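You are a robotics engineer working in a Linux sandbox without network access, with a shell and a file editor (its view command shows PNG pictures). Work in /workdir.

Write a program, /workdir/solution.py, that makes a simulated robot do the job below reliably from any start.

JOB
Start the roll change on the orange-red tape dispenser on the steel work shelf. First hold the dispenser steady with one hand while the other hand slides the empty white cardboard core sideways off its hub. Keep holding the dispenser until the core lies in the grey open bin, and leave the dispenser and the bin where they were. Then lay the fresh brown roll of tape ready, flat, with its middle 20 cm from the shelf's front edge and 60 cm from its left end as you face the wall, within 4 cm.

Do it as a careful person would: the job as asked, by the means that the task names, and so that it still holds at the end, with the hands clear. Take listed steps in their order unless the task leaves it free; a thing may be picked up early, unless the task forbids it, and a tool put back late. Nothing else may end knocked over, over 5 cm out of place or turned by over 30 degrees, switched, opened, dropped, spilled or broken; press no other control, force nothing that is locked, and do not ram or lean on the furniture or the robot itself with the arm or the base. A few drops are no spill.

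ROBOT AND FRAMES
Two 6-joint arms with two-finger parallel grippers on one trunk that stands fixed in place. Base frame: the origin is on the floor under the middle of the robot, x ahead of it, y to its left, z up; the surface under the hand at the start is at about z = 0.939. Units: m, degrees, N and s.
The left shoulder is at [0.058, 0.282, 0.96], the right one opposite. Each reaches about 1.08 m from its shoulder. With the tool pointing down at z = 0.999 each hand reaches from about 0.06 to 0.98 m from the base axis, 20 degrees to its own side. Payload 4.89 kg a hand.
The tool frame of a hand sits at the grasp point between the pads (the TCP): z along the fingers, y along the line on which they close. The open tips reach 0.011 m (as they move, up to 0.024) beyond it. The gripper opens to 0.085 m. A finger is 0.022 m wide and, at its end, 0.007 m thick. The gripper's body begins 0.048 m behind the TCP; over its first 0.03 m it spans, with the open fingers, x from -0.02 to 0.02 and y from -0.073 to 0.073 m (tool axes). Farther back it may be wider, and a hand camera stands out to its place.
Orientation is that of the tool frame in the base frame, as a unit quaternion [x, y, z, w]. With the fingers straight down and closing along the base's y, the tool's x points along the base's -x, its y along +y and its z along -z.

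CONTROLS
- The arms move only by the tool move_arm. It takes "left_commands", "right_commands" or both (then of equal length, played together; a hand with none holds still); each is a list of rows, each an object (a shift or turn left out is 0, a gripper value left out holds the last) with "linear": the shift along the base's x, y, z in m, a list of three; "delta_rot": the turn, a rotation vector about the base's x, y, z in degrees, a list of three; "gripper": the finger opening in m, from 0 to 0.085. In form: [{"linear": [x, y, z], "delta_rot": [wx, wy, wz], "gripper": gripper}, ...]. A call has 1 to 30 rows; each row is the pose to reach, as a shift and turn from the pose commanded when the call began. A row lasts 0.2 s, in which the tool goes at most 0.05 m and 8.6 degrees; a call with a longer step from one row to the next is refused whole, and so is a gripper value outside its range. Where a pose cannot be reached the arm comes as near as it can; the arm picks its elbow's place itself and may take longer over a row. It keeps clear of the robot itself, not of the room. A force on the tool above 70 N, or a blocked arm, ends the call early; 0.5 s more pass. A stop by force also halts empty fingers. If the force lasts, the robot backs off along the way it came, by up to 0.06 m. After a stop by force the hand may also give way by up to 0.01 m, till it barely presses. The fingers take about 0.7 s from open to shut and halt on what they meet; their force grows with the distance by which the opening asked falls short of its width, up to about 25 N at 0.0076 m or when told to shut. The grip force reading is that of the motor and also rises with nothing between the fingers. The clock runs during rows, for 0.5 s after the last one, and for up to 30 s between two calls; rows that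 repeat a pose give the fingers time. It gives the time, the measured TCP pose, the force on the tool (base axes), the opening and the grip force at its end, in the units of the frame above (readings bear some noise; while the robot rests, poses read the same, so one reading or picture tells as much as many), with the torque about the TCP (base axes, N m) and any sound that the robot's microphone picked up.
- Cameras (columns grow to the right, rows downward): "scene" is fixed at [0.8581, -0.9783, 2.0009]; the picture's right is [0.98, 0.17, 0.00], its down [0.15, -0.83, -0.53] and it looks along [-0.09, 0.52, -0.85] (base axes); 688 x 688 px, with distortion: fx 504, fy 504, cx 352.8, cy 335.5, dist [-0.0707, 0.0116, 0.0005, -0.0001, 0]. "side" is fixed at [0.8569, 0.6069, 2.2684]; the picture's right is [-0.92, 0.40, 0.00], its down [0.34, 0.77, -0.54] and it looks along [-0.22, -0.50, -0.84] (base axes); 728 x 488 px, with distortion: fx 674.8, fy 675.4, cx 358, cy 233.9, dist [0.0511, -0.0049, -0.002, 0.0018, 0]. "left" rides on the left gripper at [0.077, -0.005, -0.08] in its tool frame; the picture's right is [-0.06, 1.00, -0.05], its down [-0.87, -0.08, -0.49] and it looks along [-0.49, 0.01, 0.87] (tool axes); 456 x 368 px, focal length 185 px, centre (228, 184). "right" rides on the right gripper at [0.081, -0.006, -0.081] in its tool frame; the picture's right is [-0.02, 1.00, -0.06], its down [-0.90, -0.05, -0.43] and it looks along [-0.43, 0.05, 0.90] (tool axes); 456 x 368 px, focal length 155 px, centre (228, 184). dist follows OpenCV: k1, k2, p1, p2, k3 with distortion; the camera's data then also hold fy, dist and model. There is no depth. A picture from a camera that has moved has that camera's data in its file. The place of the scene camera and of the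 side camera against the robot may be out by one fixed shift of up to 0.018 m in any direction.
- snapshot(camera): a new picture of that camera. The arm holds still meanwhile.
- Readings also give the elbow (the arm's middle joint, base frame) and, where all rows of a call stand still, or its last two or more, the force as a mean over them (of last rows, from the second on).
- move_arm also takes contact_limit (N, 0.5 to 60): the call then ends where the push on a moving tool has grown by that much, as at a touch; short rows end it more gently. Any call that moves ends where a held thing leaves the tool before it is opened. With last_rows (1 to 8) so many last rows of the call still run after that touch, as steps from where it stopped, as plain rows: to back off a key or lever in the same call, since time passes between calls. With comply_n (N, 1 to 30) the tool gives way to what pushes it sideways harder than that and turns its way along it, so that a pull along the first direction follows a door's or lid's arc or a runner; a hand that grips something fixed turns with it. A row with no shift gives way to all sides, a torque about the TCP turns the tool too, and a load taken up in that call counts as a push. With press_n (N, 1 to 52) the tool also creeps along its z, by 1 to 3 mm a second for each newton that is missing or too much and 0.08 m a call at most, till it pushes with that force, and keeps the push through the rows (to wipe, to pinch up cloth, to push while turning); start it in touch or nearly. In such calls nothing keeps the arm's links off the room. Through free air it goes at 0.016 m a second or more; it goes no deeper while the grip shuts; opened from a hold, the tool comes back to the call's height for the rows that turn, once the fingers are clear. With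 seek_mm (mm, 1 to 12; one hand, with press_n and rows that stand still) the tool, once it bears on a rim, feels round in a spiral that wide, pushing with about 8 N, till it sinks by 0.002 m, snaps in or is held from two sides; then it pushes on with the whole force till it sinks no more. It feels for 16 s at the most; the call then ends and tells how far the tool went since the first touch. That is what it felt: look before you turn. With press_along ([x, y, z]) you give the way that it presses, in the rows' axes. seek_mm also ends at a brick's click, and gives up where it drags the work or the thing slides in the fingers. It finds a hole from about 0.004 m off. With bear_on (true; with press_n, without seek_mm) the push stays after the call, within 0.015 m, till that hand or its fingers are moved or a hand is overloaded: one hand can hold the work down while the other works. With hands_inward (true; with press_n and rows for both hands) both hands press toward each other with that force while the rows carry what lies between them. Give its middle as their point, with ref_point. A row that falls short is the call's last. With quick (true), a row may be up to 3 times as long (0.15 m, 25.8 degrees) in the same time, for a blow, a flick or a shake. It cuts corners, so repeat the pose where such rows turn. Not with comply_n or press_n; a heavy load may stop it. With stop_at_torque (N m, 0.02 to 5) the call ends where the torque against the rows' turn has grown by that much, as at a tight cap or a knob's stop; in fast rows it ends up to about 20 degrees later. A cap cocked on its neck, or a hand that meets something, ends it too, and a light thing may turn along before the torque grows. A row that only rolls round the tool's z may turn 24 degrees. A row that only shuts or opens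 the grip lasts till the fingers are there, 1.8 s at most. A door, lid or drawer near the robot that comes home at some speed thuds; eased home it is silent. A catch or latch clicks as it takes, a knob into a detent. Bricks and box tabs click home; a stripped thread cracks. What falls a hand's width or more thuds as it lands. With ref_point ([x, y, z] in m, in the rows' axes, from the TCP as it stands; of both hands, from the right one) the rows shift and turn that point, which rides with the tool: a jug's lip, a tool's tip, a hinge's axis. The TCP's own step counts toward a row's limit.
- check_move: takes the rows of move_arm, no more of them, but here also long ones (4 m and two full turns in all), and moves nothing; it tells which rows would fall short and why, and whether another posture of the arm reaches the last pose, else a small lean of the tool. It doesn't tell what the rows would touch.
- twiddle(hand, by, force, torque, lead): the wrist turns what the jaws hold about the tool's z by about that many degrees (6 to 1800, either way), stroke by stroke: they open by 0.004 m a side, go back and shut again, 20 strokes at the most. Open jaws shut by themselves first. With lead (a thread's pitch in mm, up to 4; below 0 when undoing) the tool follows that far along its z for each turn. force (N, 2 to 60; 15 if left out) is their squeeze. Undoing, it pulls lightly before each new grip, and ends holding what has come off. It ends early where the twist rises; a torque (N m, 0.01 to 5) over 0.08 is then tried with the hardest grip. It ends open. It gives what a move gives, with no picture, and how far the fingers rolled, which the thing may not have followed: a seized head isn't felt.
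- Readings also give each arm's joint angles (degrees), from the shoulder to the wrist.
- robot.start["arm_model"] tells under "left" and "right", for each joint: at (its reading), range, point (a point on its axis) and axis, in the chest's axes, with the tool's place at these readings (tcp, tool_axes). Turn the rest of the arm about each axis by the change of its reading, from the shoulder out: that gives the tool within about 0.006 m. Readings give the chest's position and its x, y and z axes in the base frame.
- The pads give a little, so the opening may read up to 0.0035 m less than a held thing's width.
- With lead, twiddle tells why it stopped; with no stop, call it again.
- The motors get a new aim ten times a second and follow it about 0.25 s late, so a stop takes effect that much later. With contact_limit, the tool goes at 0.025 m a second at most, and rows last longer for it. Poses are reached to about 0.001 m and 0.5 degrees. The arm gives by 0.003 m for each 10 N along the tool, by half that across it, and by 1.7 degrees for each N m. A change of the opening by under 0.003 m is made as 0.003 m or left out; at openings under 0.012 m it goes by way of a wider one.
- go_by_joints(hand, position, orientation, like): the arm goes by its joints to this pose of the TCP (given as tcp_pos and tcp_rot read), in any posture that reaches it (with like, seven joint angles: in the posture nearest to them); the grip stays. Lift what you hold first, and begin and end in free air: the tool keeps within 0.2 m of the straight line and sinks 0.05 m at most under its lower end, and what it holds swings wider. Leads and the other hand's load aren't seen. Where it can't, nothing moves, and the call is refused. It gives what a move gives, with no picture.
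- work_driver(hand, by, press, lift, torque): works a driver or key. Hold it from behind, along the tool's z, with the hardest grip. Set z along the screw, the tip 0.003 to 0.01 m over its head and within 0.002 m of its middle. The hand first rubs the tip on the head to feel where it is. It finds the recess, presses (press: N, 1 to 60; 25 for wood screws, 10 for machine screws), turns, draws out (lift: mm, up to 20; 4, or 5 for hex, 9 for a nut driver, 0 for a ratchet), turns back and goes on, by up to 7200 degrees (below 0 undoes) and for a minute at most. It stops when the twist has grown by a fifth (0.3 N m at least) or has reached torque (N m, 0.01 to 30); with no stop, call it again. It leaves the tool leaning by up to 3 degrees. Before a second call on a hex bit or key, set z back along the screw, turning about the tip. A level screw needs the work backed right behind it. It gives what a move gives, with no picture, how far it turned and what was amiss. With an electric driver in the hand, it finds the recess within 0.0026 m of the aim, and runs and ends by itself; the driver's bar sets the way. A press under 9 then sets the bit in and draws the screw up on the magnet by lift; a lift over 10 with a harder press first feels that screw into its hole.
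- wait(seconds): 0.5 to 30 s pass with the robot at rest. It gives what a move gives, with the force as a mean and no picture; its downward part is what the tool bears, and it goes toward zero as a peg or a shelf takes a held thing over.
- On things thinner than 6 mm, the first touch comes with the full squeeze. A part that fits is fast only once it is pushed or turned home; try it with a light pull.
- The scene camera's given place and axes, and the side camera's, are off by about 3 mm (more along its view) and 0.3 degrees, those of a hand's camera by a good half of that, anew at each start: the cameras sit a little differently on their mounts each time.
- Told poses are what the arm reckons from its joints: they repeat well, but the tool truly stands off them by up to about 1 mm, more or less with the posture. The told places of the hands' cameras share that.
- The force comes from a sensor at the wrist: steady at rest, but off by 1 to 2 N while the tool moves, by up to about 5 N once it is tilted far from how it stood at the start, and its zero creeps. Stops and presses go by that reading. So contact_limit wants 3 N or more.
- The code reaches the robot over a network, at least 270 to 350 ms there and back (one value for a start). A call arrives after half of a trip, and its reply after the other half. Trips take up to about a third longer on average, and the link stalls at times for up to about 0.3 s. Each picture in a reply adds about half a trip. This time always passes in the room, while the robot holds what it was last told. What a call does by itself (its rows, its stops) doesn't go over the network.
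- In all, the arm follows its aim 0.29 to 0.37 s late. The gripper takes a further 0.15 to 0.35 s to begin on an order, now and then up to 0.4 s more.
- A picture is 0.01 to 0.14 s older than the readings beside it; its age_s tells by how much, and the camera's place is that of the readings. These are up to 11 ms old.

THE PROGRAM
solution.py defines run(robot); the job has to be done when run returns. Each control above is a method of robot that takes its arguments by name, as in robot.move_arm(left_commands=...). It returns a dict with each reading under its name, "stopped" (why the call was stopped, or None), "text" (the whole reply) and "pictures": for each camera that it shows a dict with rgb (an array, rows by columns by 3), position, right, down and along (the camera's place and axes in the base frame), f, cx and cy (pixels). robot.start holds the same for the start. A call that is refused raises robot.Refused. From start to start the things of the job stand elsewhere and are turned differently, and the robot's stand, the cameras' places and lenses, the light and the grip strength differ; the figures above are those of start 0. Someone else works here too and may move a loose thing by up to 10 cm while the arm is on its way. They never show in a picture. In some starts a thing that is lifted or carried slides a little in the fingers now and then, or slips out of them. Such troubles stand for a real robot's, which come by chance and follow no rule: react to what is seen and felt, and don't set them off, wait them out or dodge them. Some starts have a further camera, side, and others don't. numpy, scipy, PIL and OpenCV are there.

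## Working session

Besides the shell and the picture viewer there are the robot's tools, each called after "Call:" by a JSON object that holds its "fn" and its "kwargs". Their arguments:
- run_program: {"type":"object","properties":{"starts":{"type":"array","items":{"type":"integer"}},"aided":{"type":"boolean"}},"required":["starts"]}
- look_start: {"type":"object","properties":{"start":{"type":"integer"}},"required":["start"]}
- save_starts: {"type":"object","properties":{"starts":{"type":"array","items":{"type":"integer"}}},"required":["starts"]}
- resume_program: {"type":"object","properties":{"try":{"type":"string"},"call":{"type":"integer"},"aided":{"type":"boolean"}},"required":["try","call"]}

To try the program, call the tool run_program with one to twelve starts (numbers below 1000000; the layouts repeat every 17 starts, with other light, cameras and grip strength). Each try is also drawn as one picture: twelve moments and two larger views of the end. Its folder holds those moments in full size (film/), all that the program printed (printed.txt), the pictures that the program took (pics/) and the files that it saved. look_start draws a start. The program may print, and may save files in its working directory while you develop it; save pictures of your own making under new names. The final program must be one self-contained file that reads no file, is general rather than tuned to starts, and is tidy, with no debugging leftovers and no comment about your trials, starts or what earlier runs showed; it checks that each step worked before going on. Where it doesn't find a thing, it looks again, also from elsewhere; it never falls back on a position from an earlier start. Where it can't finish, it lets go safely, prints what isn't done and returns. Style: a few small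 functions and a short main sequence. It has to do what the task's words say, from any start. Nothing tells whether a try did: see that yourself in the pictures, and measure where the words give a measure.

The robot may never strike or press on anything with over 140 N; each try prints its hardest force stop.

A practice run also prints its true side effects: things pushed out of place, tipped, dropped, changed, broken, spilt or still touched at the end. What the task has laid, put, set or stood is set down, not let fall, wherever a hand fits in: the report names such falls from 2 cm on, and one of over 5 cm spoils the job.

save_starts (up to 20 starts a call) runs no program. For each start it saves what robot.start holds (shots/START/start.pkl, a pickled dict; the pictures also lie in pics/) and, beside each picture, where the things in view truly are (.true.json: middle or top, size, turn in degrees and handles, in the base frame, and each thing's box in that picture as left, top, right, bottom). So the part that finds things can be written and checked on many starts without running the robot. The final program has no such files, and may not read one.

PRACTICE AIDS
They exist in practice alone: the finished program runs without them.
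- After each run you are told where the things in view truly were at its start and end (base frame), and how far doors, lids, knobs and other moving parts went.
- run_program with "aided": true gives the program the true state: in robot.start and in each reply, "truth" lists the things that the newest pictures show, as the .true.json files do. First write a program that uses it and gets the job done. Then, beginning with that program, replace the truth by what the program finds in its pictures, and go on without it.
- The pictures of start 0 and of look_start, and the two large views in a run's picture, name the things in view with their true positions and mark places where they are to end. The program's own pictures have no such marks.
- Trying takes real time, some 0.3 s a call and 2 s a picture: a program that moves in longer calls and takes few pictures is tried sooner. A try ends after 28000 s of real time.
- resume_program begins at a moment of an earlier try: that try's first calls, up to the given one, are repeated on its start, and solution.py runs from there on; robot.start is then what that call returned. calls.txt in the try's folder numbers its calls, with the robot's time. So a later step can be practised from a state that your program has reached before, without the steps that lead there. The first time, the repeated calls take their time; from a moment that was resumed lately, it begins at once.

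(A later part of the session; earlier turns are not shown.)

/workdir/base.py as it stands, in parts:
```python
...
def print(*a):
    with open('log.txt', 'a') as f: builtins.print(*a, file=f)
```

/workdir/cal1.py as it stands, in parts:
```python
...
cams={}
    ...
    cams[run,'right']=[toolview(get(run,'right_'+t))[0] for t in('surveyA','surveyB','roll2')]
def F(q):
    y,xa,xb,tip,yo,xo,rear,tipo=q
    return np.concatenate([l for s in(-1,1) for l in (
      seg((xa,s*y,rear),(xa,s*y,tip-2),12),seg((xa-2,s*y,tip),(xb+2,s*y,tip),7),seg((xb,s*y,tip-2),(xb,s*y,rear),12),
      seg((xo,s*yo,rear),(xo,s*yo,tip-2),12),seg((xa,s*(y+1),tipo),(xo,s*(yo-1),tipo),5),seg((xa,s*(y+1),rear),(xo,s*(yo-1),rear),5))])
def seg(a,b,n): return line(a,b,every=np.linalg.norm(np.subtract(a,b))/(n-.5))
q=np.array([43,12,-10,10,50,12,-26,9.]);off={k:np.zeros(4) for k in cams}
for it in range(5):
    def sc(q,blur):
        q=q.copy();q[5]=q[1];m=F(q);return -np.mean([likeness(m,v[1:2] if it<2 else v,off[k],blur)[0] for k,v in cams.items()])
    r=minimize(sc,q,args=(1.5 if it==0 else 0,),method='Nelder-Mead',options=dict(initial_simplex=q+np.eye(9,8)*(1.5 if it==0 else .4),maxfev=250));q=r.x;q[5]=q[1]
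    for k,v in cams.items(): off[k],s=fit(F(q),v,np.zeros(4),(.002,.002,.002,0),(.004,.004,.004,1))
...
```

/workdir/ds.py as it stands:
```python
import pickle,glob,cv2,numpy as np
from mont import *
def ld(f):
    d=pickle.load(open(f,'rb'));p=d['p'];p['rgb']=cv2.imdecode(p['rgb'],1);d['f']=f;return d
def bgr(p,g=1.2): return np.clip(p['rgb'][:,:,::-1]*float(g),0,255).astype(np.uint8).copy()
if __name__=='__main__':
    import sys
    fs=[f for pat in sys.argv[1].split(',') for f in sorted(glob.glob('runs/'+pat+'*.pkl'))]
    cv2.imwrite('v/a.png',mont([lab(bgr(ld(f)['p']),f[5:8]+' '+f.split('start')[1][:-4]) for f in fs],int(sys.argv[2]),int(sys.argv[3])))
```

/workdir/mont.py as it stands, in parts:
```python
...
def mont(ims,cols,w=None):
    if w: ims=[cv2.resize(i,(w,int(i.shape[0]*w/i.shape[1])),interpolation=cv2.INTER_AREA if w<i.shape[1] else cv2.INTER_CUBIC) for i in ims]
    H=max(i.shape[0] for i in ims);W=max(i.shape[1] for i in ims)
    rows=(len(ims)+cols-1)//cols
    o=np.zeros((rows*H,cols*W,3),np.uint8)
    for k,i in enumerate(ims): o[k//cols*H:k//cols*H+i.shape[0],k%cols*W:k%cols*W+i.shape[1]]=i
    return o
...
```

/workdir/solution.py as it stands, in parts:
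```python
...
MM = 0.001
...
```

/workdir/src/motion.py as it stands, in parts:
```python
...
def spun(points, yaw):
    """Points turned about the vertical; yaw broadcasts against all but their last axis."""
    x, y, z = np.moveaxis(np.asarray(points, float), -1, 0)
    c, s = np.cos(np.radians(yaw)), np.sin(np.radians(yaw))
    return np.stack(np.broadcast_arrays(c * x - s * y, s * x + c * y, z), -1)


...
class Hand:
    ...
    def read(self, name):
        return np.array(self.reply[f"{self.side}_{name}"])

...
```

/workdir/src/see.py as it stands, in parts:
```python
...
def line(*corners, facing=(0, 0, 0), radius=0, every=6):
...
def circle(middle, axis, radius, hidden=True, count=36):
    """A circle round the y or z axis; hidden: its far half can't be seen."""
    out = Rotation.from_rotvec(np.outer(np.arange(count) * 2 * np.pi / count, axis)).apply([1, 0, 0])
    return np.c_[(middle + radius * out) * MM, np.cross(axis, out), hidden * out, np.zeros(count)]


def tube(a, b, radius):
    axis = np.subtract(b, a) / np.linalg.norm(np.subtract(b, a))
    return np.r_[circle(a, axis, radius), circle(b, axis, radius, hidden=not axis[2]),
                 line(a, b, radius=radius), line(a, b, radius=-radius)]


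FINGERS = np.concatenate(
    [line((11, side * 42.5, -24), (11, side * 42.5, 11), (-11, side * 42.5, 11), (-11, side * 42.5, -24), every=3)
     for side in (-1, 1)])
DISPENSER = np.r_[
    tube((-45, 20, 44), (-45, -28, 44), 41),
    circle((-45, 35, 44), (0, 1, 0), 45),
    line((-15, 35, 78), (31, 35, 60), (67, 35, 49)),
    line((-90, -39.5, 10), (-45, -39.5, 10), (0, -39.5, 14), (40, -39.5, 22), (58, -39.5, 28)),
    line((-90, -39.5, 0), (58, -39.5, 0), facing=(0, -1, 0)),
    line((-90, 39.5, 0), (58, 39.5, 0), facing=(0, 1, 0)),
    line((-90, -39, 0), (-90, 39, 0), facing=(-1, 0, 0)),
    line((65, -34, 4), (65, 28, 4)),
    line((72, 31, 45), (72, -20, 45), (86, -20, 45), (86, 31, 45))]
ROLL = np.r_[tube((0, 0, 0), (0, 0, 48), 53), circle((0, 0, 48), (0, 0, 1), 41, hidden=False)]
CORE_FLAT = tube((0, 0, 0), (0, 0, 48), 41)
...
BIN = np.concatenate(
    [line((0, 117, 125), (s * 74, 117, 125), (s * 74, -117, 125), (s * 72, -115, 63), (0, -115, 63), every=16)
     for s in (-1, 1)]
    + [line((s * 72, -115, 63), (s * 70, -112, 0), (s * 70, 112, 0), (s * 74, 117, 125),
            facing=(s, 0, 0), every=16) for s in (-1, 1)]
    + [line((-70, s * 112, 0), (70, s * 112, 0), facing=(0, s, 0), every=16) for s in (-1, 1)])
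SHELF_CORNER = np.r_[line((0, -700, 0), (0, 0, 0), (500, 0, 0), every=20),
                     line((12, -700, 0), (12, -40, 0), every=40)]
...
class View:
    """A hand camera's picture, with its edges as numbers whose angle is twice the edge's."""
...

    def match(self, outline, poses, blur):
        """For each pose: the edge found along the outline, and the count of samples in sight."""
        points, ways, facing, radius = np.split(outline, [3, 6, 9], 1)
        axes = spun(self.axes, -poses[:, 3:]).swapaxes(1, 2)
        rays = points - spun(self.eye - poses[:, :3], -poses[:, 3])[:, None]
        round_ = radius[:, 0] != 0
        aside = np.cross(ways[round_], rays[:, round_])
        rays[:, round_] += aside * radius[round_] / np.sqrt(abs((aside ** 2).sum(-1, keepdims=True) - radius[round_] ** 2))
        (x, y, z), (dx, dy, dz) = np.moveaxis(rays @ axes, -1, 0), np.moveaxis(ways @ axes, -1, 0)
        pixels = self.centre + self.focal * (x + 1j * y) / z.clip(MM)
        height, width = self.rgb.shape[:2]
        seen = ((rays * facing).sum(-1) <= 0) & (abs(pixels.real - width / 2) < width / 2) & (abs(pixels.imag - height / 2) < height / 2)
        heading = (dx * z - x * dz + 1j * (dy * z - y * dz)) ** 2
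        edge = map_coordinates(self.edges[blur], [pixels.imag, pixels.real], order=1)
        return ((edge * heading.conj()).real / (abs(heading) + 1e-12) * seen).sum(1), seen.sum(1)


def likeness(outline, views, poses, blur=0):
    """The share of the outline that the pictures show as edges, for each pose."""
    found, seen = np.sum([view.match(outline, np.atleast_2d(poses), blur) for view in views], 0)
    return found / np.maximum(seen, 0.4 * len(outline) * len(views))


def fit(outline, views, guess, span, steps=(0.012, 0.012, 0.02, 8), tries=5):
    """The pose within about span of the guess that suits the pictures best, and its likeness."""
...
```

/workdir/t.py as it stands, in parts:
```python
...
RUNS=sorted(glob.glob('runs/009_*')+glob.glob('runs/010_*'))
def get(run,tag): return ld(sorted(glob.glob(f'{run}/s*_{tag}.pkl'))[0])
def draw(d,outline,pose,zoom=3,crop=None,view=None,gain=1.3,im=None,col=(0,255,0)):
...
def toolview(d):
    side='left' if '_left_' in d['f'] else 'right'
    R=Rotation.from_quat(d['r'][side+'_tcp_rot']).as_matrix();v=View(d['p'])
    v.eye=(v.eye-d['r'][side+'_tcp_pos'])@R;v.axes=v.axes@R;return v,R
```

View /workdir/v/a.png

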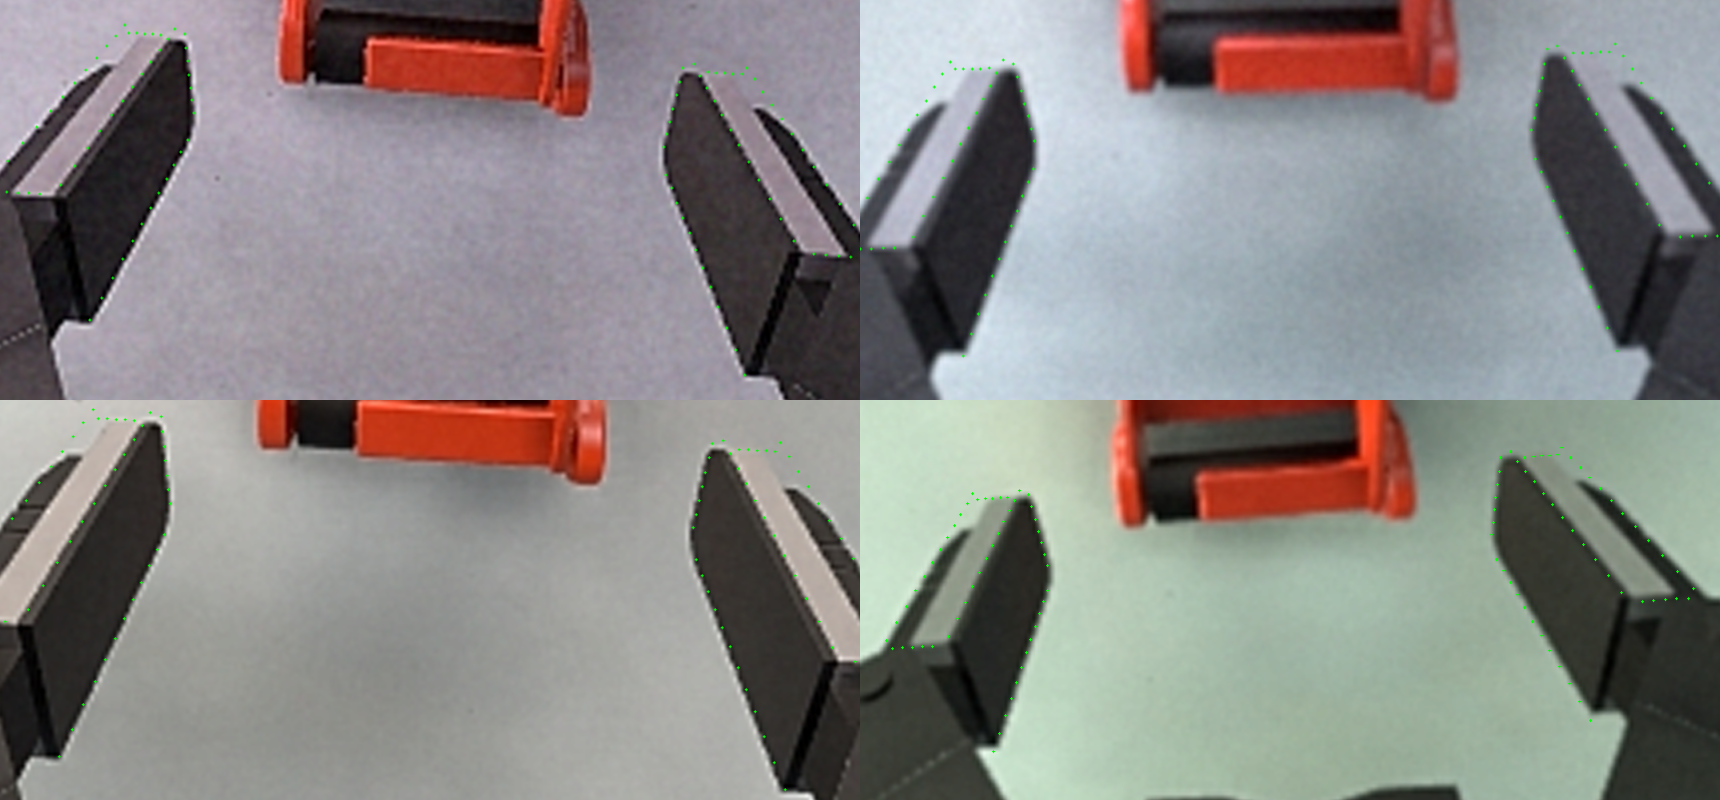

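```bash
cd /workdir && python - <<'EOF'
s=open('cal1.py').read()
a=s.index('def F(q)');b=s.index('def seg')
s=s[:a]+'''def F(q):
    xa,xb,tip,rear=q;y=42.5;ya=43.5
    return np.concatenate([l for s in(-1,1) for l in (
      seg((xa,s*ya,rear),(xa,s*ya,tip-4),12),seg((xa-3,s*y,tip),(xb+2,s*y,tip),7),seg((xb,s*y,tip-2),(xb,s*y,rear),12),
      seg((xa,s*(y+1),rear),(xa,s*49,rear),3))])
'''+s[b:]
s=s.replace("q=np.array([43,12,-10,10,50,12,-26,9.])","q=np.array([12.5,-10,10.,-27])").replace("q=q.copy();q[5]=q[1];","").replace(";q[5]=q[1]","").replace("np.eye(9,8)*(1.5 if it==0 else .4)","np.eye(5,4)*.5").replace("for it in range(5):","for it in range(1,5):\n    for k,v in cams.items():\n        if it==1: off[k],s=fit(F(q),v,np.zeros(4),(.002,.002,.002,0),(.004,.004,.004,1))")
open('cal1.py','w').write(s)
EOF
python cal1.py
```

```text
[ 12.42  -9.49  10.16 -27.11] -0.682579763100861 [-0.22 -0.89 -0.21  0.  ] [1.14 0.98 1.98 0.  ]
[ 12.22  -9.71   9.97 -27.34] -0.7055189016684709 [ 0.   -0.89 -0.    0.  ] [1.14 0.98 1.99 0.  ]
[ 12.22  -9.71   9.98 -27.34] -0.705573777832475 [ 0.   -0.89  0.    0.  ] [1.14 0.98 1.98 0.  ]
[ 12.22  -9.71   9.98 -27.34] -0.7055468656546633 [ 0.   -0.89 -0.    0.  ] [1.14 0.98 1.99 0.  ]
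[[ 1.59  1.    1.66 -1.25  0.17 -0.08  1.19  2.34  1.87 -0.86 -0.22 -0.21 -0.81  1.64  0.17  0.57 -1.45 -2.25 -1.58 -0.16 -1.04 -0.35 -0.34  1.48  0.74 -0.39 -1.5   0.53 -0.43
  -0.85  0.02 -1.18]
 [-1.63 -1.44 -1.7  -0.13  0.68 -2.06 -2.04 -0.84  0.55 -1.45 -1.2   0.44  0.06 -2.21 -1.56 -0.1  -0.67 -2.29 -1.3  -1.43 -1.8  -1.77  0.79 -0.13  0.61 -0.47 -2.14 -1.18 -1.16
  -1.6   0.57  0.22]
 [-1.33 -2.26  1.05 -0.78  1.28 -1.86  2.94 -1.91  2.07  0.49  1.04 -1.33  1.67 -3.81  4.52 -1.   -3.25  0.57  0.57 -1.24  2.01 -0.63 -0.37 -1.56  2.78 -1.63  2.54 -1.47  2.7
   0.82  0.07 -2.72]]
single view scatter [0.22 0.21 0.27 0.  ]
```

```bash
cd /workdir && python - <<'EOF'
s=open('src/see.py').read()
a=s.index('FINGERS =');b=s.index('DISPENSER =')
s=s[:a]+'''FINGERS = np.concatenate(
    [line((12.2, s * 49, -27.3), (12.2, s * 43.5, -27.3), (12.2, s * 43.5, 6), every=3) for s in (-1, 1)]
    + [line((9, s * 42.5, 10), (-9.7, s * 42.5, 10), (-9.7, s * 42.5, -27), every=3) for s in (-1, 1)])
'''+s[b:]
open('src/see.py','w').write(s)
EOF
cat >> t.py <<'EOF'
_off={}
def offs(run,side):
    if (run,side) not in _off:
        _off[run,side]=fit(FINGERS,[toolview(get(run,side+'_'+t))[0] for t in('surveyA','surveyB')],np.zeros(4),(.002,.002,.002,0),(.004,.004,.004,1))[0][:3]
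    return _off[run,side]
def V(d):
    side='left' if '_left_' in d['f'] else 'right'
    v=View(d['p']);v.eye=v.eye-Rotation.from_quat(d['r'][side+'_tcp_rot']).apply(offs(os.path.dirname(d['f']),side));return v
def err(p,T): return np.r_[spun(p[:3]-T[:3],-T[3])*1000,(p[3]-T[3]+180)%360-180]
def seg(a,b,n,**k): return line(a,b,every=np.linalg.norm(np.subtract(a,b))/(n-.5),**k)
EOF
cat > cal2.py <<'EOF'
from t import *
G=[]
for run in RUNS:
    ds=[get(run,'left_'+t) for t in('surveyA','surveyB','disp','disp2')];G.append([ds,[V(d) for d in ds],ds[-1]['T']['dispenser']])
    ds=[get(run,'right_'+t) for t in('core','core2')]+[get(run,'left_held')];G.append([ds,[V(d) for d in ds],ds[0]['T']['dispenser']])
for g in G: g.append(g[2].copy())
parts=dict(
 core=(lambda u,z,a,b,r:tube((u,a,z),(u,b,z),r),[-45,44,20,-28,41]),
 flange=(lambda u,v,z,r:circle((u,v,z),(0,1,0),r),[-45,35,44,41]),
 armtop=(lambda v,a,b:seg((-12,v,a),(60,v,b),12),[35,73,49]),
 wall=(lambda v,a,b,c:np.r_[seg((-15,v,a),(20,v,b),6),seg((20,v,b),(56,v,c),6)],[-39.5,12,17,27]),
 wallb=(lambda v,z:seg((-85,v,z),(55,v,z),20,facing=(0,-1,0)),[-39.5,0]),
 walll=(lambda v,z:seg((-85,v,z),(55,v,z),20,facing=(0,1,0)),[39.5,0]),
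 rear=(lambda u,z:seg((u,-36,z),(u,36,z),12,facing=(-1,0,0)),[-87,2]),
 floor=(lambda u,z:seg((u,-33,z),(u,26,z),10),[65,4]),
 barn=(lambda u,z:seg((u,-14,z),(u,28,z),8),[70,40]),
 barf=(lambda u,z:seg((u,-14,z),(u,28,z),8),[80,45]),
 cheek=(lambda v,z:seg((64,v,z),(84,v,z),5),[-43,30]),
 cheekl=(lambda v,z:seg((66,v,z),(84,v,z),5),[43,45]),
)
P={k:np.array(v[1],float) for k,v in parts.items()}
for it in range(4):
    for k,(f,_) in parts.items():
        q=P[k]
        for blur in ((1.5,0) if it==0 else (0,)):
            def sc(q):
                m=f(*q);return -np.mean([likeness(m,g[1],g[3],blur)[0] for g in G])+1e-4*((q-parts[k][1])**2).sum()
            r=minimize(sc,q,method='Nelder-Mead',options=dict(initial_simplex=q+np.eye(len(q)+1,len(q))*(1.5 if blur else .7),maxfev=30*len(q),xatol=.05,fatol=1));q=r.x
        P[k]=q
        if it in(0,3):print(k,q,round(r.fun,2))
    M=np.concatenate([f(*P[k]) for k,(f,_) in parts.items()])
    for g in G: g[3],s=fit(M,g[1],g[2],(.005,.005,.005,2))
    E=np.array([err(g[3],g[2]) for g in G]);print('L',E[::2].mean(0),E[::2].std(0),'R',E[1::2].mean(0),E[1::2].std(0))
    for g in G: g[3]=g[3]-np.r_[spun(np.median(E,0)[:3]*MM,g[2][3]),0]
g,h=G[12],G[13]
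cv2.imwrite('v/a.png',mont([draw(d,M,g[3],z,(600,760),v) for d,v,z in zip(g[0],g[1],(6,4,3,3))]+[draw(d,M,h[3],3,(600,760),v) for d,v in zip(h[0][:2],h[1])],3))
EOF
time python cal2.py
```

```text
core [-45.66  44.72  19.67 -28.03  40.69] -0.47
flange [-46.19  34.52  47.87  38.63] -0.4
armtop [34.03 72.8  51.03] -0.42
wall [-36.22  15.1   18.35  28.82] -0.43
wallb [-34.5    3.27] -0.3
walll [39.26 -0.27] -0.08
rear [-87.85   5.08] -0.15
floor [63.33  5.6 ] -0.58
barn [68.42 38.04] -0.45
barf [83.96 38.96] -0.37
cheek [-42.02  34.67] -0.37
cheekl [43.99 38.36] -0.31
L [-0.07 -0.04 -0.05  0.05] [0.38 0.57 0.38 0.32] R [ 0.09  0.15 -0.05  0.07] [0.4  0.4  0.45 0.29]
L [-0.1  -0.04 -0.2   0.05] [0.4  0.57 0.38 0.3 ] R [ 0.1   0.19 -0.1   0.09] [0.41 0.38 0.43 0.29]
L [-0.11 -0.07 -0.12  0.06] [0.41 0.57 0.38 0.3 ] R [0.13 0.14 0.04 0.09] [0.41 0.36 0.44 0.28]
core [-45.68  44.4   19.66 -27.94  40.82] -0.55
flange [-46.13  34.61  47.45  38.9 ] -0.5
armtop [34.15 73.17 50.42] -0.5
wall [-36.11  14.05  18.9   28.89] -0.47
wallb [-34.69   4.22] -0.32
walll [39.22  1.01] -0.08
rear [-88.48   8.55] -0.16
floor [63.89  4.52] -0.6
barn [68.97 37.14] -0.49
barf [82.9  41.18] -0.39
cheek [-42.11  34.63] -0.42
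cheekl [43.83 39.71] -0.34
L [-0.15 -0.07 -0.15  0.06] [0.4  0.57 0.41 0.3 ] R [0.11 0.15 0.02 0.1 ] [0.4  0.39 0.43 0.28]
real	0m52.269s
user	0m51.320s
sys	0m0.931s
```

View /workdir/v/a.png

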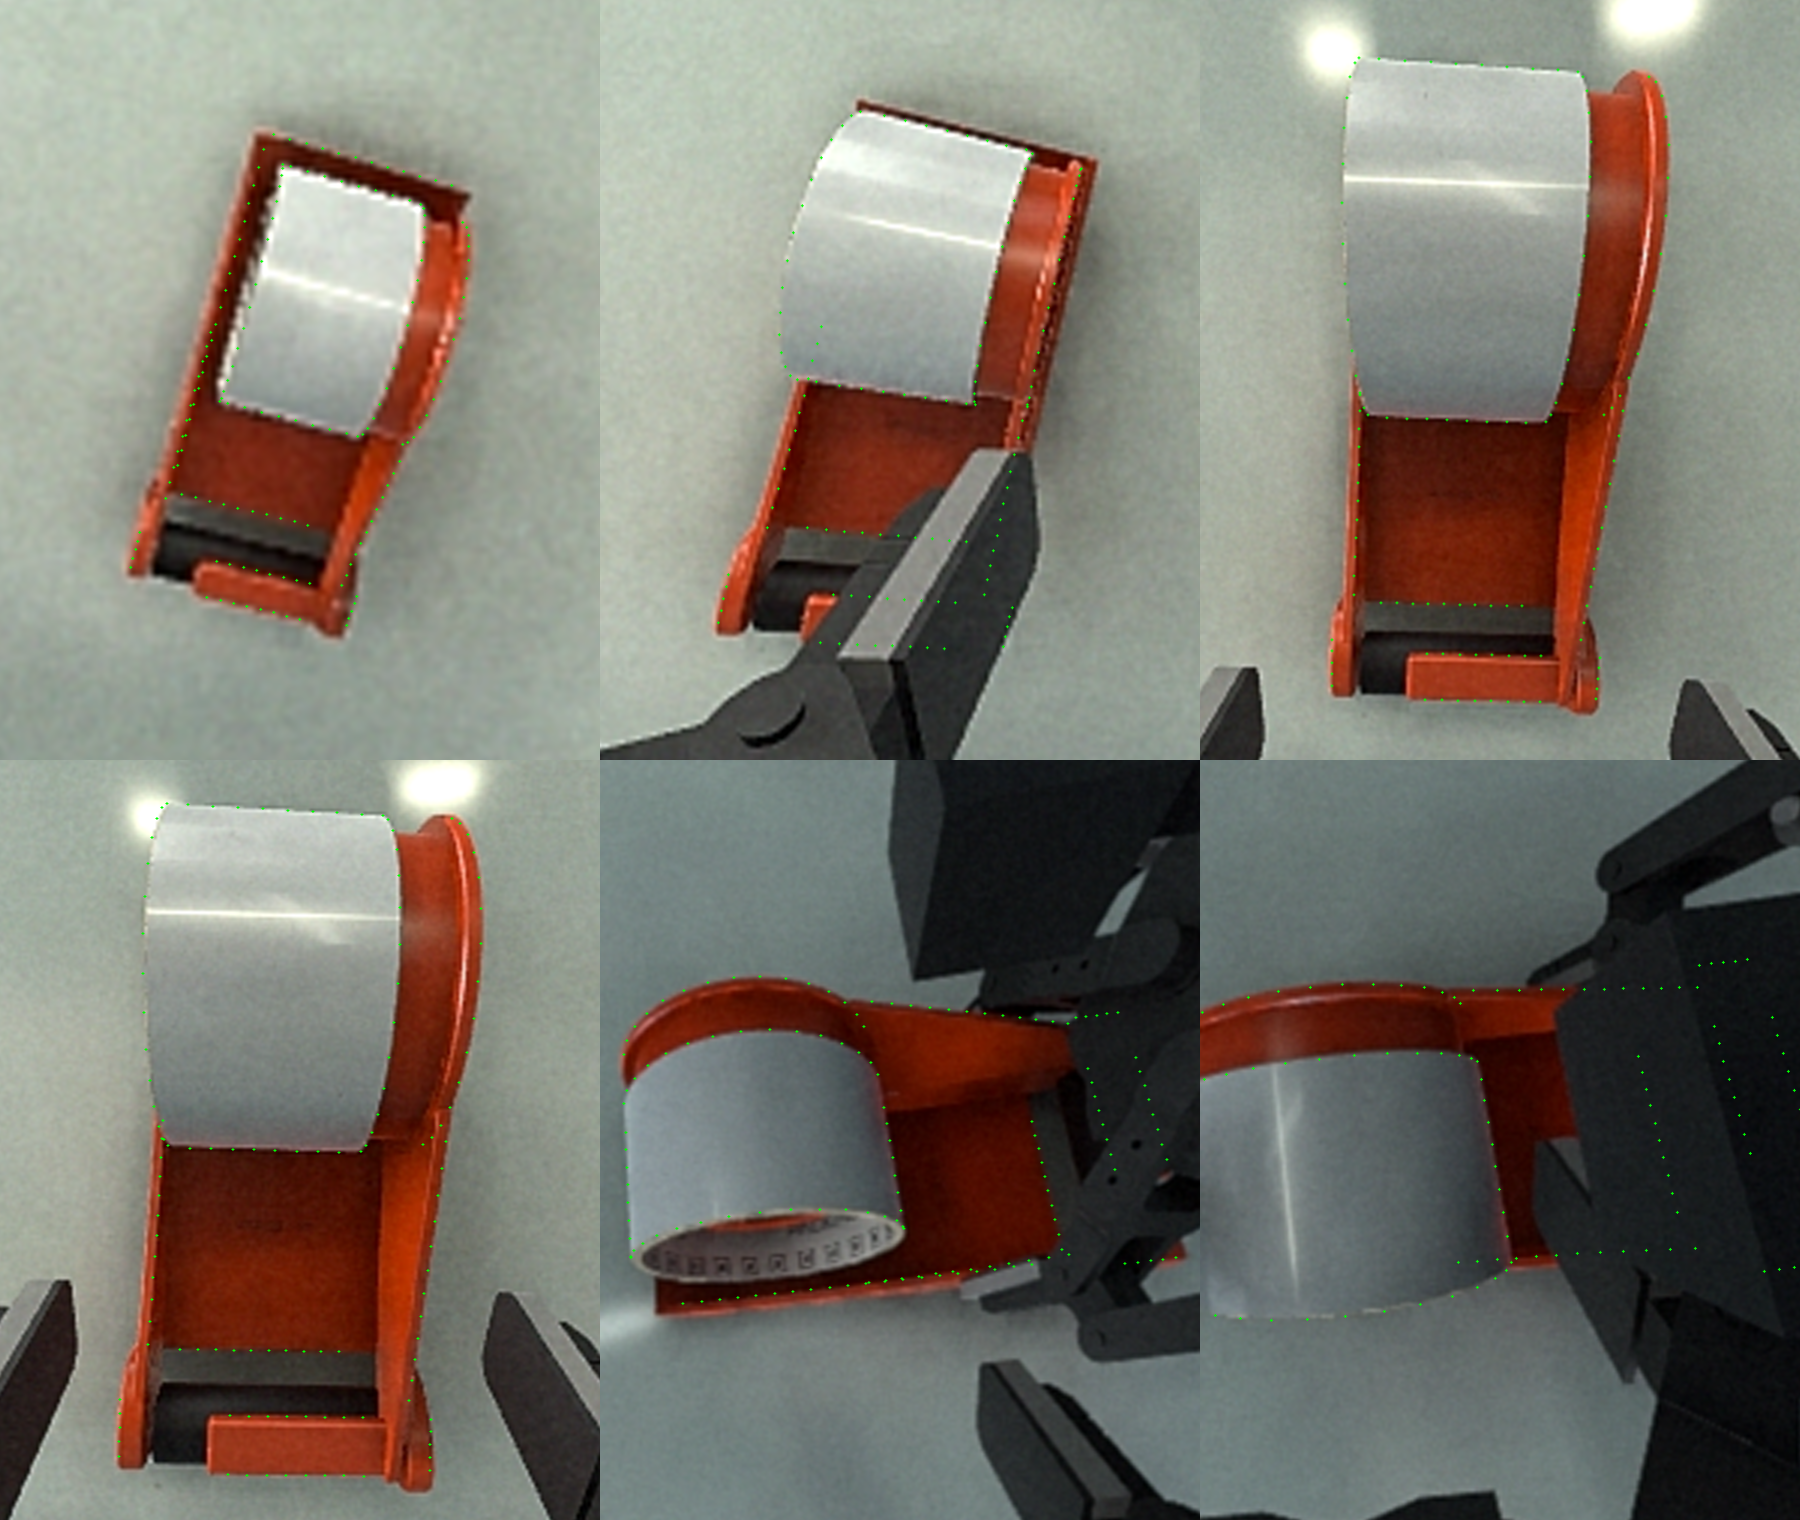

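```bash
cd /workdir && python - <<'EOF'
s=open('src/see.py').read()
a=s.index('DISPENSER =');b=s.index('ROLL =')
s=s[:a]+'''DISPENSER = np.r_[
    tube((-45.6, 19.7, 44.4), (-45.6, -28, 44.4), 40.8),
    circle((-46.1, 34.6, 47.4), (0, 1, 0), 38.9),
    line((-12, 34.2, 73.2), (60, 34.2, 50.4)),
    line((-88, -39.5, 9), (-45, -39.5, 10), (-15, -39.5, 13), (20, -39.5, 18), (56, -39.5, 28)),
    line((-88, 39.5, 1), (56, 39.5, 1), facing=(0, 1, 0)),
    line((-88.5, -38, 8.5), (-88.5, 38, 8.5), facing=(-1, 0, 0)),
    line((63.9, -33, 4.5), (63.9, 26, 4.5)),
    line((69, 28, 37.2), (69, -18, 37.2), (82.9, -18, 41.2), (82.9, 28, 41.2)),
    line((64, -42.1, 34.6), (84, -42.1, 34.6)), line((66, 43.8, 39.7), (84, 43.8, 39.7))]
'''+s[b:]
s=s.replace('''    def match(self''','''    def reddish_spots(self, height):
        """Where the red and brown patches lie, taken to be at this height."""
        red, green, blue = np.moveaxis(self.rgb / np.median(self.rgb, (0, 1)), -1, 0)
        patches = cv2.morphologyEx(np.uint8(red > 1.25 * np.maximum(green, blue) + 0.05), cv2.MORPH_CLOSE, np.ones((7, 7)))
        stats, middles = cv2.connectedComponentsWithStats(patches)[2:]
        pixels = (middles[1:][stats[1:, cv2.CC_STAT_AREA] > 200] @ [1, 1j] - self.centre) / self.focal
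        rays = np.c_[pixels.real, pixels.imag, np.ones(len(pixels))] @ self.axes
        return [self.eye + ray * (height - self.eye[2]) / ray[2] for ray in rays if ray[2] < -0.3]

    def match(self''')
open('src/see.py','w').write(s)
EOF
cat > t3.py <<'EOF'
from t import *
ims=[]
for run in RUNS:
    L=[get(run,'left_'+t) for t in('surveyA','surveyB')];Lv=[V(d) for d in L]
    R=[get(run,'right_'+t) for t in('surveyA','surveyB')];Rv=[V(d) for d in R];T=R[-1]['T'];z=T['dispenser'][2]
    t=time.time();o=[]
    c=sorted([fit(DISPENSER,Lv,np.r_[s[:2],.94,0],(.05,.04,.08,50)) for s in Lv[0].reddish_spots(.96)],key=lambda r:-r[1])
    o+=['D',err(c[0][0],T['dispenser']).round(1),np.array([r[1] for r in c]),round(time.time()-t,1)];t=time.time()
    p,s=fit(BIN,Rv,np.r_[.85,-.18,z,0],(.24,.32,0,180),(.016,.016,1,9),12)
    o+=['B',err(p,T['bin']).round(1),round(s,2),round(time.time()-t,1)];t=time.time()
    if len(ims)<12: ims+=[draw(R[1],BIN,p,3,(456,400),Rv[1])]
    p,s=fit(SHELF_CORNER,Lv,np.r_[.4,.6,z,0],(.18,.28,0,12),(.012,.012,1,1.5))
    S=T['shelf'];o+=['S',err(p,S).round(0),round(s,2),round(time.time()-t,1)]
    if len(ims)<12: ims+=[draw(d,SHELF_CORNER,p,1,None,v) for d,v in zip(L,Lv)]
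    d=get(run,'right_roll');v=V(d)
    c=sorted([fit(ROLL,[v],np.r_[s[:2],z,0],(.04,.04,0,0)) for s in v.reddish_spots(z+.04)],key=lambda r:-r[1])
    o+=['R',((c[0][0]-d['T']['roll'])[:2]*1000).round(1),np.array([r[1] for r in c])]
    if len(ims)<12: ims+=[draw(d,ROLL,c[0][0],5,(456,400),v)]
    print(run[-7:],*o)
cv2.imwrite('v/a.png',mont(ims,4))
EOF
time python t3.py
```

```text
start17 D [-0.   0.1 -0.7  0.4] [0.6  0.19] 2.0 B [ 0.2 -2.7 -0.3 -0.1] 0.4 1.7 S [-128. 1028.    0.   -0.] 0.56 0.6 R [ 0.1 -0.2] [0.54 0.17]
_start6 D [ 0.9  1.2 -0.2  0.3] [0.54 0.19] 1.6 B [ 0.6  1.4 -0.3  0.1] 0.32 1.6 S [-141. 1301.    0.    1.] 0.53 0.5 R [-1.5 -0.2] [0.51 0.17]
_start7 D [-0.7 -0.2  0.6 -0.3] [0.49 0.15] 1.5 B [1.6 3.6 0.7 0.2] 0.45 1.6 S [-119. 1029.    0.   -1.] 0.46 0.5 R [12.8 -9.3] [0.28 0.16]
_start8 D [-0.3  1.1 -3.2  0.1] [0.59 0.19] 1.6 B [-0.1 -1.2 -0.3 -0.7] 0.42 1.7 S [-139. 1025.    0.    1.] 0.48 0.6 R [14.2  1. ] [0.29]
start10 D [-0.   0.3 -0.4  0.6] [0.5  0.16] 1.4 B [-0.4  1.4  0.7  0.1] 0.44 1.7 S [-116. 1027.    0.    0.] 0.53 0.6 R [16.7 -1.2] [0.32 0.19]
start11 D [-0.2  1.8 -0.3  0.2] [0.43 0.17] 1.8 B [-0.1 -2.9  0.7 -0.6] 0.44 1.8 S [-127. 1030.    0.   -0.] 0.38 0.7 R [ 0.8 -0.1] [0.45 0.12]
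start12 D [ 0.5 -0.6  0.9  0.5] [0.46 0.17] 1.5 B [   0.1   -2.7   -0.3 -179.4] 0.51 1.7 S [-110. 1027.    0.   -0.] 0.45 0.6 R [ 1.6 -0.8] [0.43 0.15]
start13 D [-0.   0.2 -0.9 -0.3] [0.58 0.14] 1.5 B [-1.5 -1.7 -0.3 -0.3] 0.36 1.7 S [-123. 1027.   -1.   -0.] 0.55 0.5 R [1.  1.6] [0.49]
start14 D [-0.7 -0.8 -0.3 -0.2] [0.45 0.22] 1.6 B [-0.4 -1.7 -0.3  0.5] 0.38 1.8 S [-122. 1030.    0.   -1.] 0.46 0.6 R [-0.3 -0.4] [0.47 0.2 ]
start15 D [-0.  -0.5 -0.9  0. ] [0.5  0.16] 1.7 B [ 0.6 -1.8 -0.3 -0.4] 0.39 1.8 S [-126. 1025.    0.    0.] 0.46 0.6 R [-0.8  0.8] [0.47 0.22]
start16 D [-0.3  1.6 -0.2  0.5] [0.45 0.19] 1.8 B [-0.5 -3.1  0.7 -0.7] 0.46 2.0 S [-124. 1030.    0.   -0.] 0.46 0.6 R [0.1 2.2] [0.44 0.12]
start18 D [-1.3  0.6 -0.1  0. ] [0.54 0.17] 1.6 B [-1.   2.8 -0.3  0.5] 0.32 1.7 S [-109. 1030.    0.   -0.] 0.43 0.6 R [-1.2  1. ] [0.44 0.12]
start19 D [-1.   0.5 -0.2  0.4] [0.47 0.12] 1.4 B [-0.5  0.7 -0.3 -0.4] 0.35 1.7 S [-138. 1029.    0.    0.] 0.45 0.6 R [-0.1  0. ] [0.55 0.24]
start20 D [ 0.2  1.1 -3.9  0.7] [0.61 0.1 ] 1.6 B [ 1.1 -0.6 -0.3  0.3] 0.43 1.6 S [-125. 1027.   -1.   -0.] 0.56 0.6 R [-0.5 -0.1] [0.47]
start21 D [ 0.2  0.3  0.4 -0.1] [0.45 0.14] 1.4 B [-1.2 -2.7  0.7 -0.2] 0.49 1.6 S [-122. 1025.    0.    0.] 0.52 0.5 R [ 8.3 -8.4] [0.3  0.17]
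_start9 D [-0.1  0.7 -0.4  0.2] [0.44 0.16] 1.9 B [-1.9  0.4  0.7  0.4] 0.27 1.7 S [-117. 1028.    0.    0.] 0.45 0.6 R [-0.8  1.9] [0.45 0.14]
real	1m8.255s
user	1m7.864s
sys	0m0.279s
```

View /workdir/v/a.png

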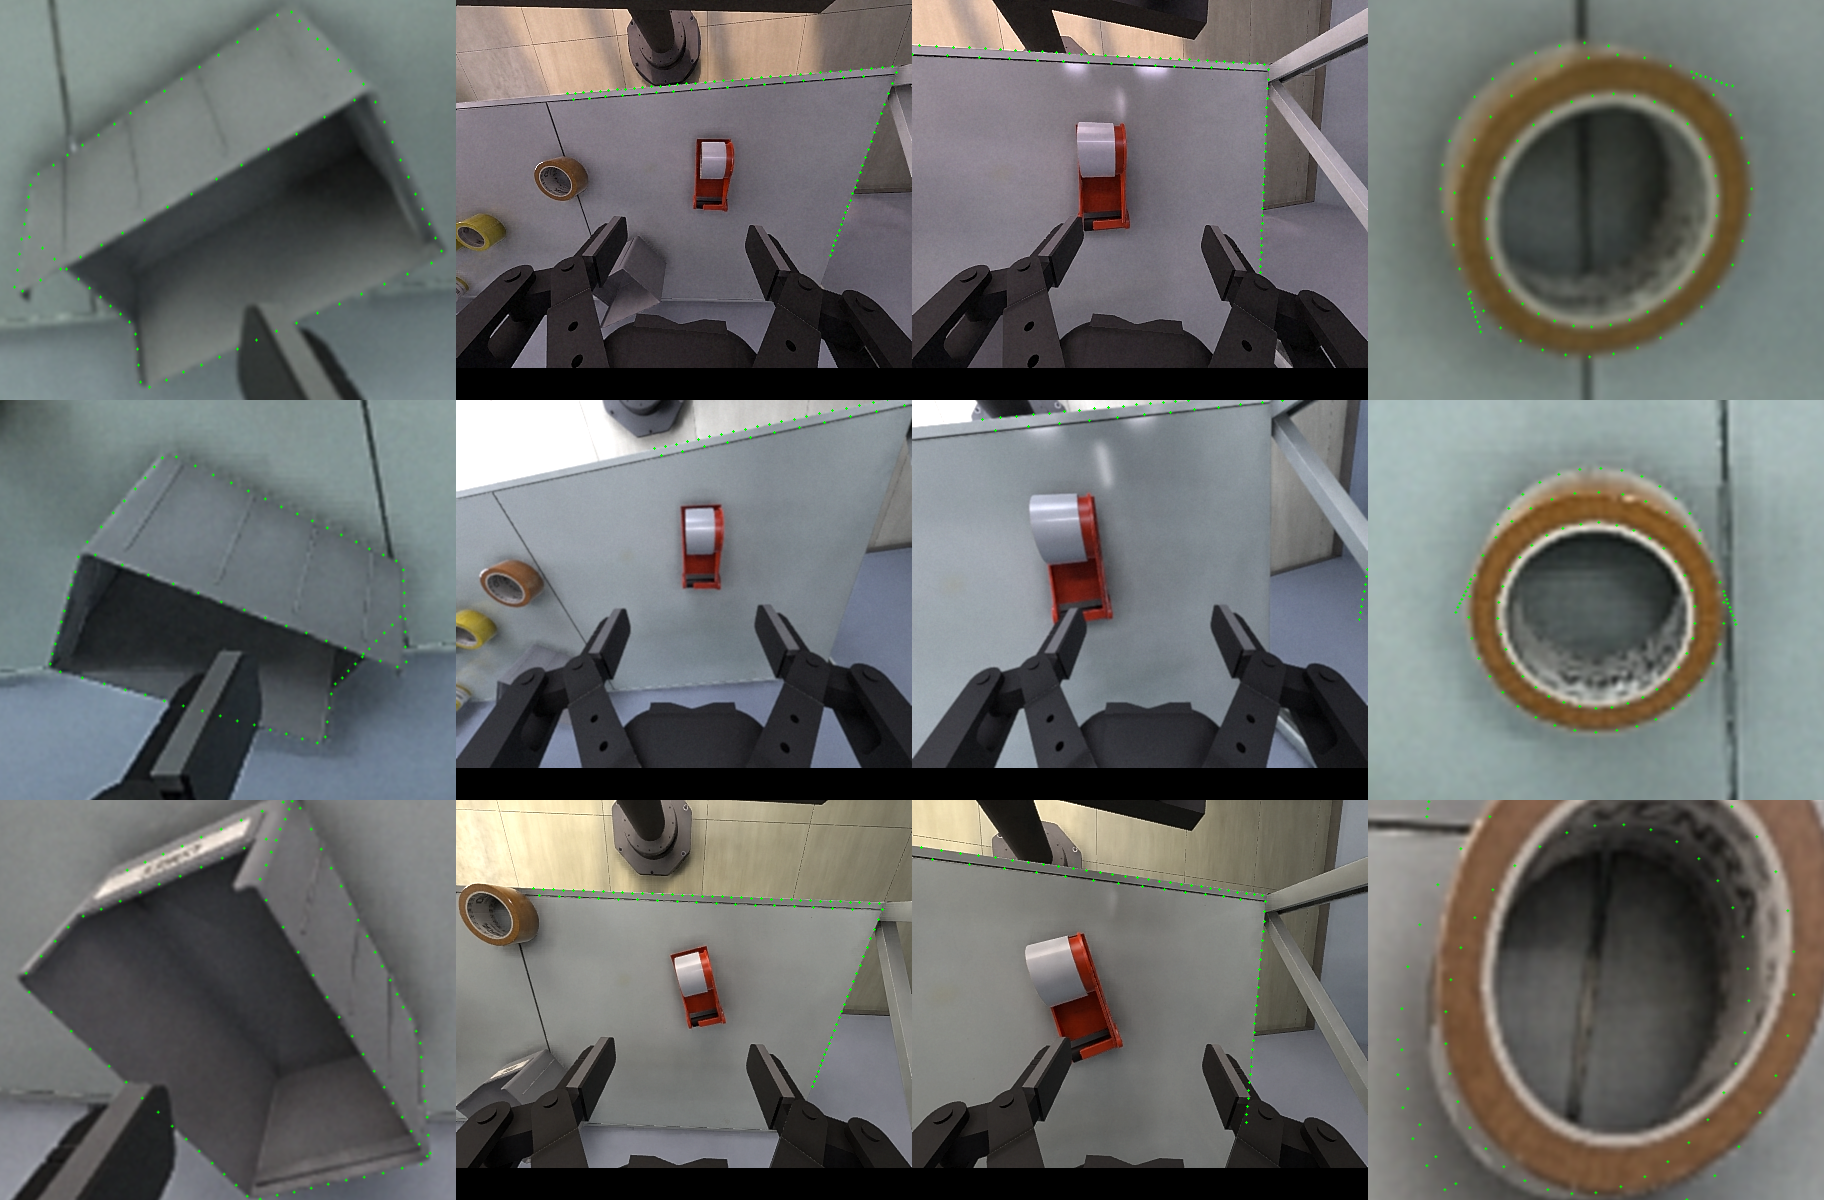

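```bash
cd /workdir && cat > cal3.py <<'EOF'
from t import *
def calib(G,parts,span,its=3):
    P={k:np.array(v[1],float) for k,v in parts.items()}
    for g in G: g.append(g[2].copy())
    for it in range(its):
        for k,(f,_) in parts.items():
            q=P[k]
            for blur in ((1.5,0) if it==0 else (0,)):
                def sc(q):
                    m=f(*q);return -np.mean([likeness(m,g[1],g[3],blur)[0] for g in G])+1e-4*((q-parts[k][1])**2).sum()
                r=minimize(sc,q,method='Nelder-Mead',options=dict(initial_simplex=q+np.eye(len(q)+1,len(q))*(1.5 if blur else .7),maxfev=30*len(q),xatol=.05,fatol=1));q=r.x
            P[k]=q
            if it==its-1:print(k,q,round(r.fun,2))
        M=np.concatenate([f(*P[k]) for k,(f,_) in parts.items()])
        for g in G:
            r=minimize(lambda d:-likeness(M,g[1],g[2]+d*span)[0],np.zeros(4),method='Nelder-Mead',options=dict(initial_simplex=np.eye(5,4),xatol=.05,fatol=1,maxfev=150));g[3]=g[2]+r.x*span
        E=np.array([err(g[3],g[2]) for g in G]);print(E.mean(0),E.std(0))
    return M
G=[];H=[]
for run in RUNS:
    ds=[get(run,'right_'+t) for t in('surveyA','surveyB','binned')];T=ds[-1]['T']['bin'].copy();T[2]=ds[-1]['T']['dispenser'][2];G.append([ds,[V(d) for d in ds],T])
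    ds=[get(run,'right_'+t) for t in('roll','roll2')];H.append([ds,[V(d) for d in ds],get(run,'right_core')['T']['roll']])
both=lambda f:(lambda *q:np.concatenate([f(s,*q) for s in(-1,1)]))
M=calib(G,dict(
 rim=(both(lambda s,x,z:seg((s*x,-112,z),(s*x,112,z),14)),[74,125]),
 rimb=(lambda y,z:seg((-70,y,z),(70,y,z),9),[117,125]),
 low=(lambda y,z:seg((-68,y,z),(68,y,z),9),[-115,63]),
 upf=(both(lambda s,x,y,y2:seg((s*x,y,68),(s*x,y2,120),4)),[73,-115,-117]),
 vf=(both(lambda s,x,y:seg((s*x,y,5),(s*x,y,60),4,facing=(s,0,0))),[71,-114]),
 vb=(both(lambda s,x,y:seg((s*x,y,5),(s*x,y,120),8,facing=(s,0,0))),[72,115]),
 bot=(both(lambda s,x,z:seg((s*x,-108,z),(s*x,108,z),14,facing=(s,0,0))),[70,0]),
 bote=(both(lambda s,y,z:seg((-66,s*y,z),(66,s*y,z),9,facing=(0,s,0))),[112,0]),
),np.array([.001,.001,0,.5]))
M2=calib(H,dict(out=(lambda r,h:tube((0,0,0),(0,0,h),r),[53,48]),inn=(lambda r,h:circle((0,0,h),(0,0,1),r,hidden=False),[41,48]),hole=(lambda r,h:circle((0,0,h),(0,0,1),r,hidden=False),[37,48])),np.array([.001,.001,0,0]))
cv2.imwrite('v/a.png',mont([draw(g[0][2],M,g[3],2,(600,560),g[1][2],2) for g in G[4:9]]+[draw(g[0][1],M2,g[3],4,(600,560),g[1][1]) for g in H[4:5]],3))
EOF
time python cal3.py
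```

```text
[-0.03  0.11  0.   -0.07] [0.58 1.02 0.   0.4 ]
[-0.02  0.08  0.   -0.02] [0.61 1.08 0.   0.42]
rim [ 73.44 125.32] -0.51
rimb [115.5  124.97] -0.53
low [-114.25   69.56] -0.47
upf [  72.94 -114.58 -114.85] -0.28
vf [  69.45 -115.52] -0.17
vb [ 71.64 115.91] -0.22
bot [79.55 -6.03] -0.22
bote [115.27   3.99] -0.31
[-0.07  0.01  0.   -0.08] [0.66 0.99 0.   0.46]
[-0.3   0.35  0.    0.  ] [0.63 0.53 0.   0.  ]
[-0.3   0.37  0.    0.  ] [0.64 0.52 0.   0.  ]
out [52.36 47.65] -0.44
inn [41.21 47.51] -0.66
hole [38.26 52.73] -0.55
[-0.3   0.37  0.    0.  ] [0.64 0.52 0.   0.  ]
real	0m14.718s
user	0m13.864s
sys	0m0.734s
```

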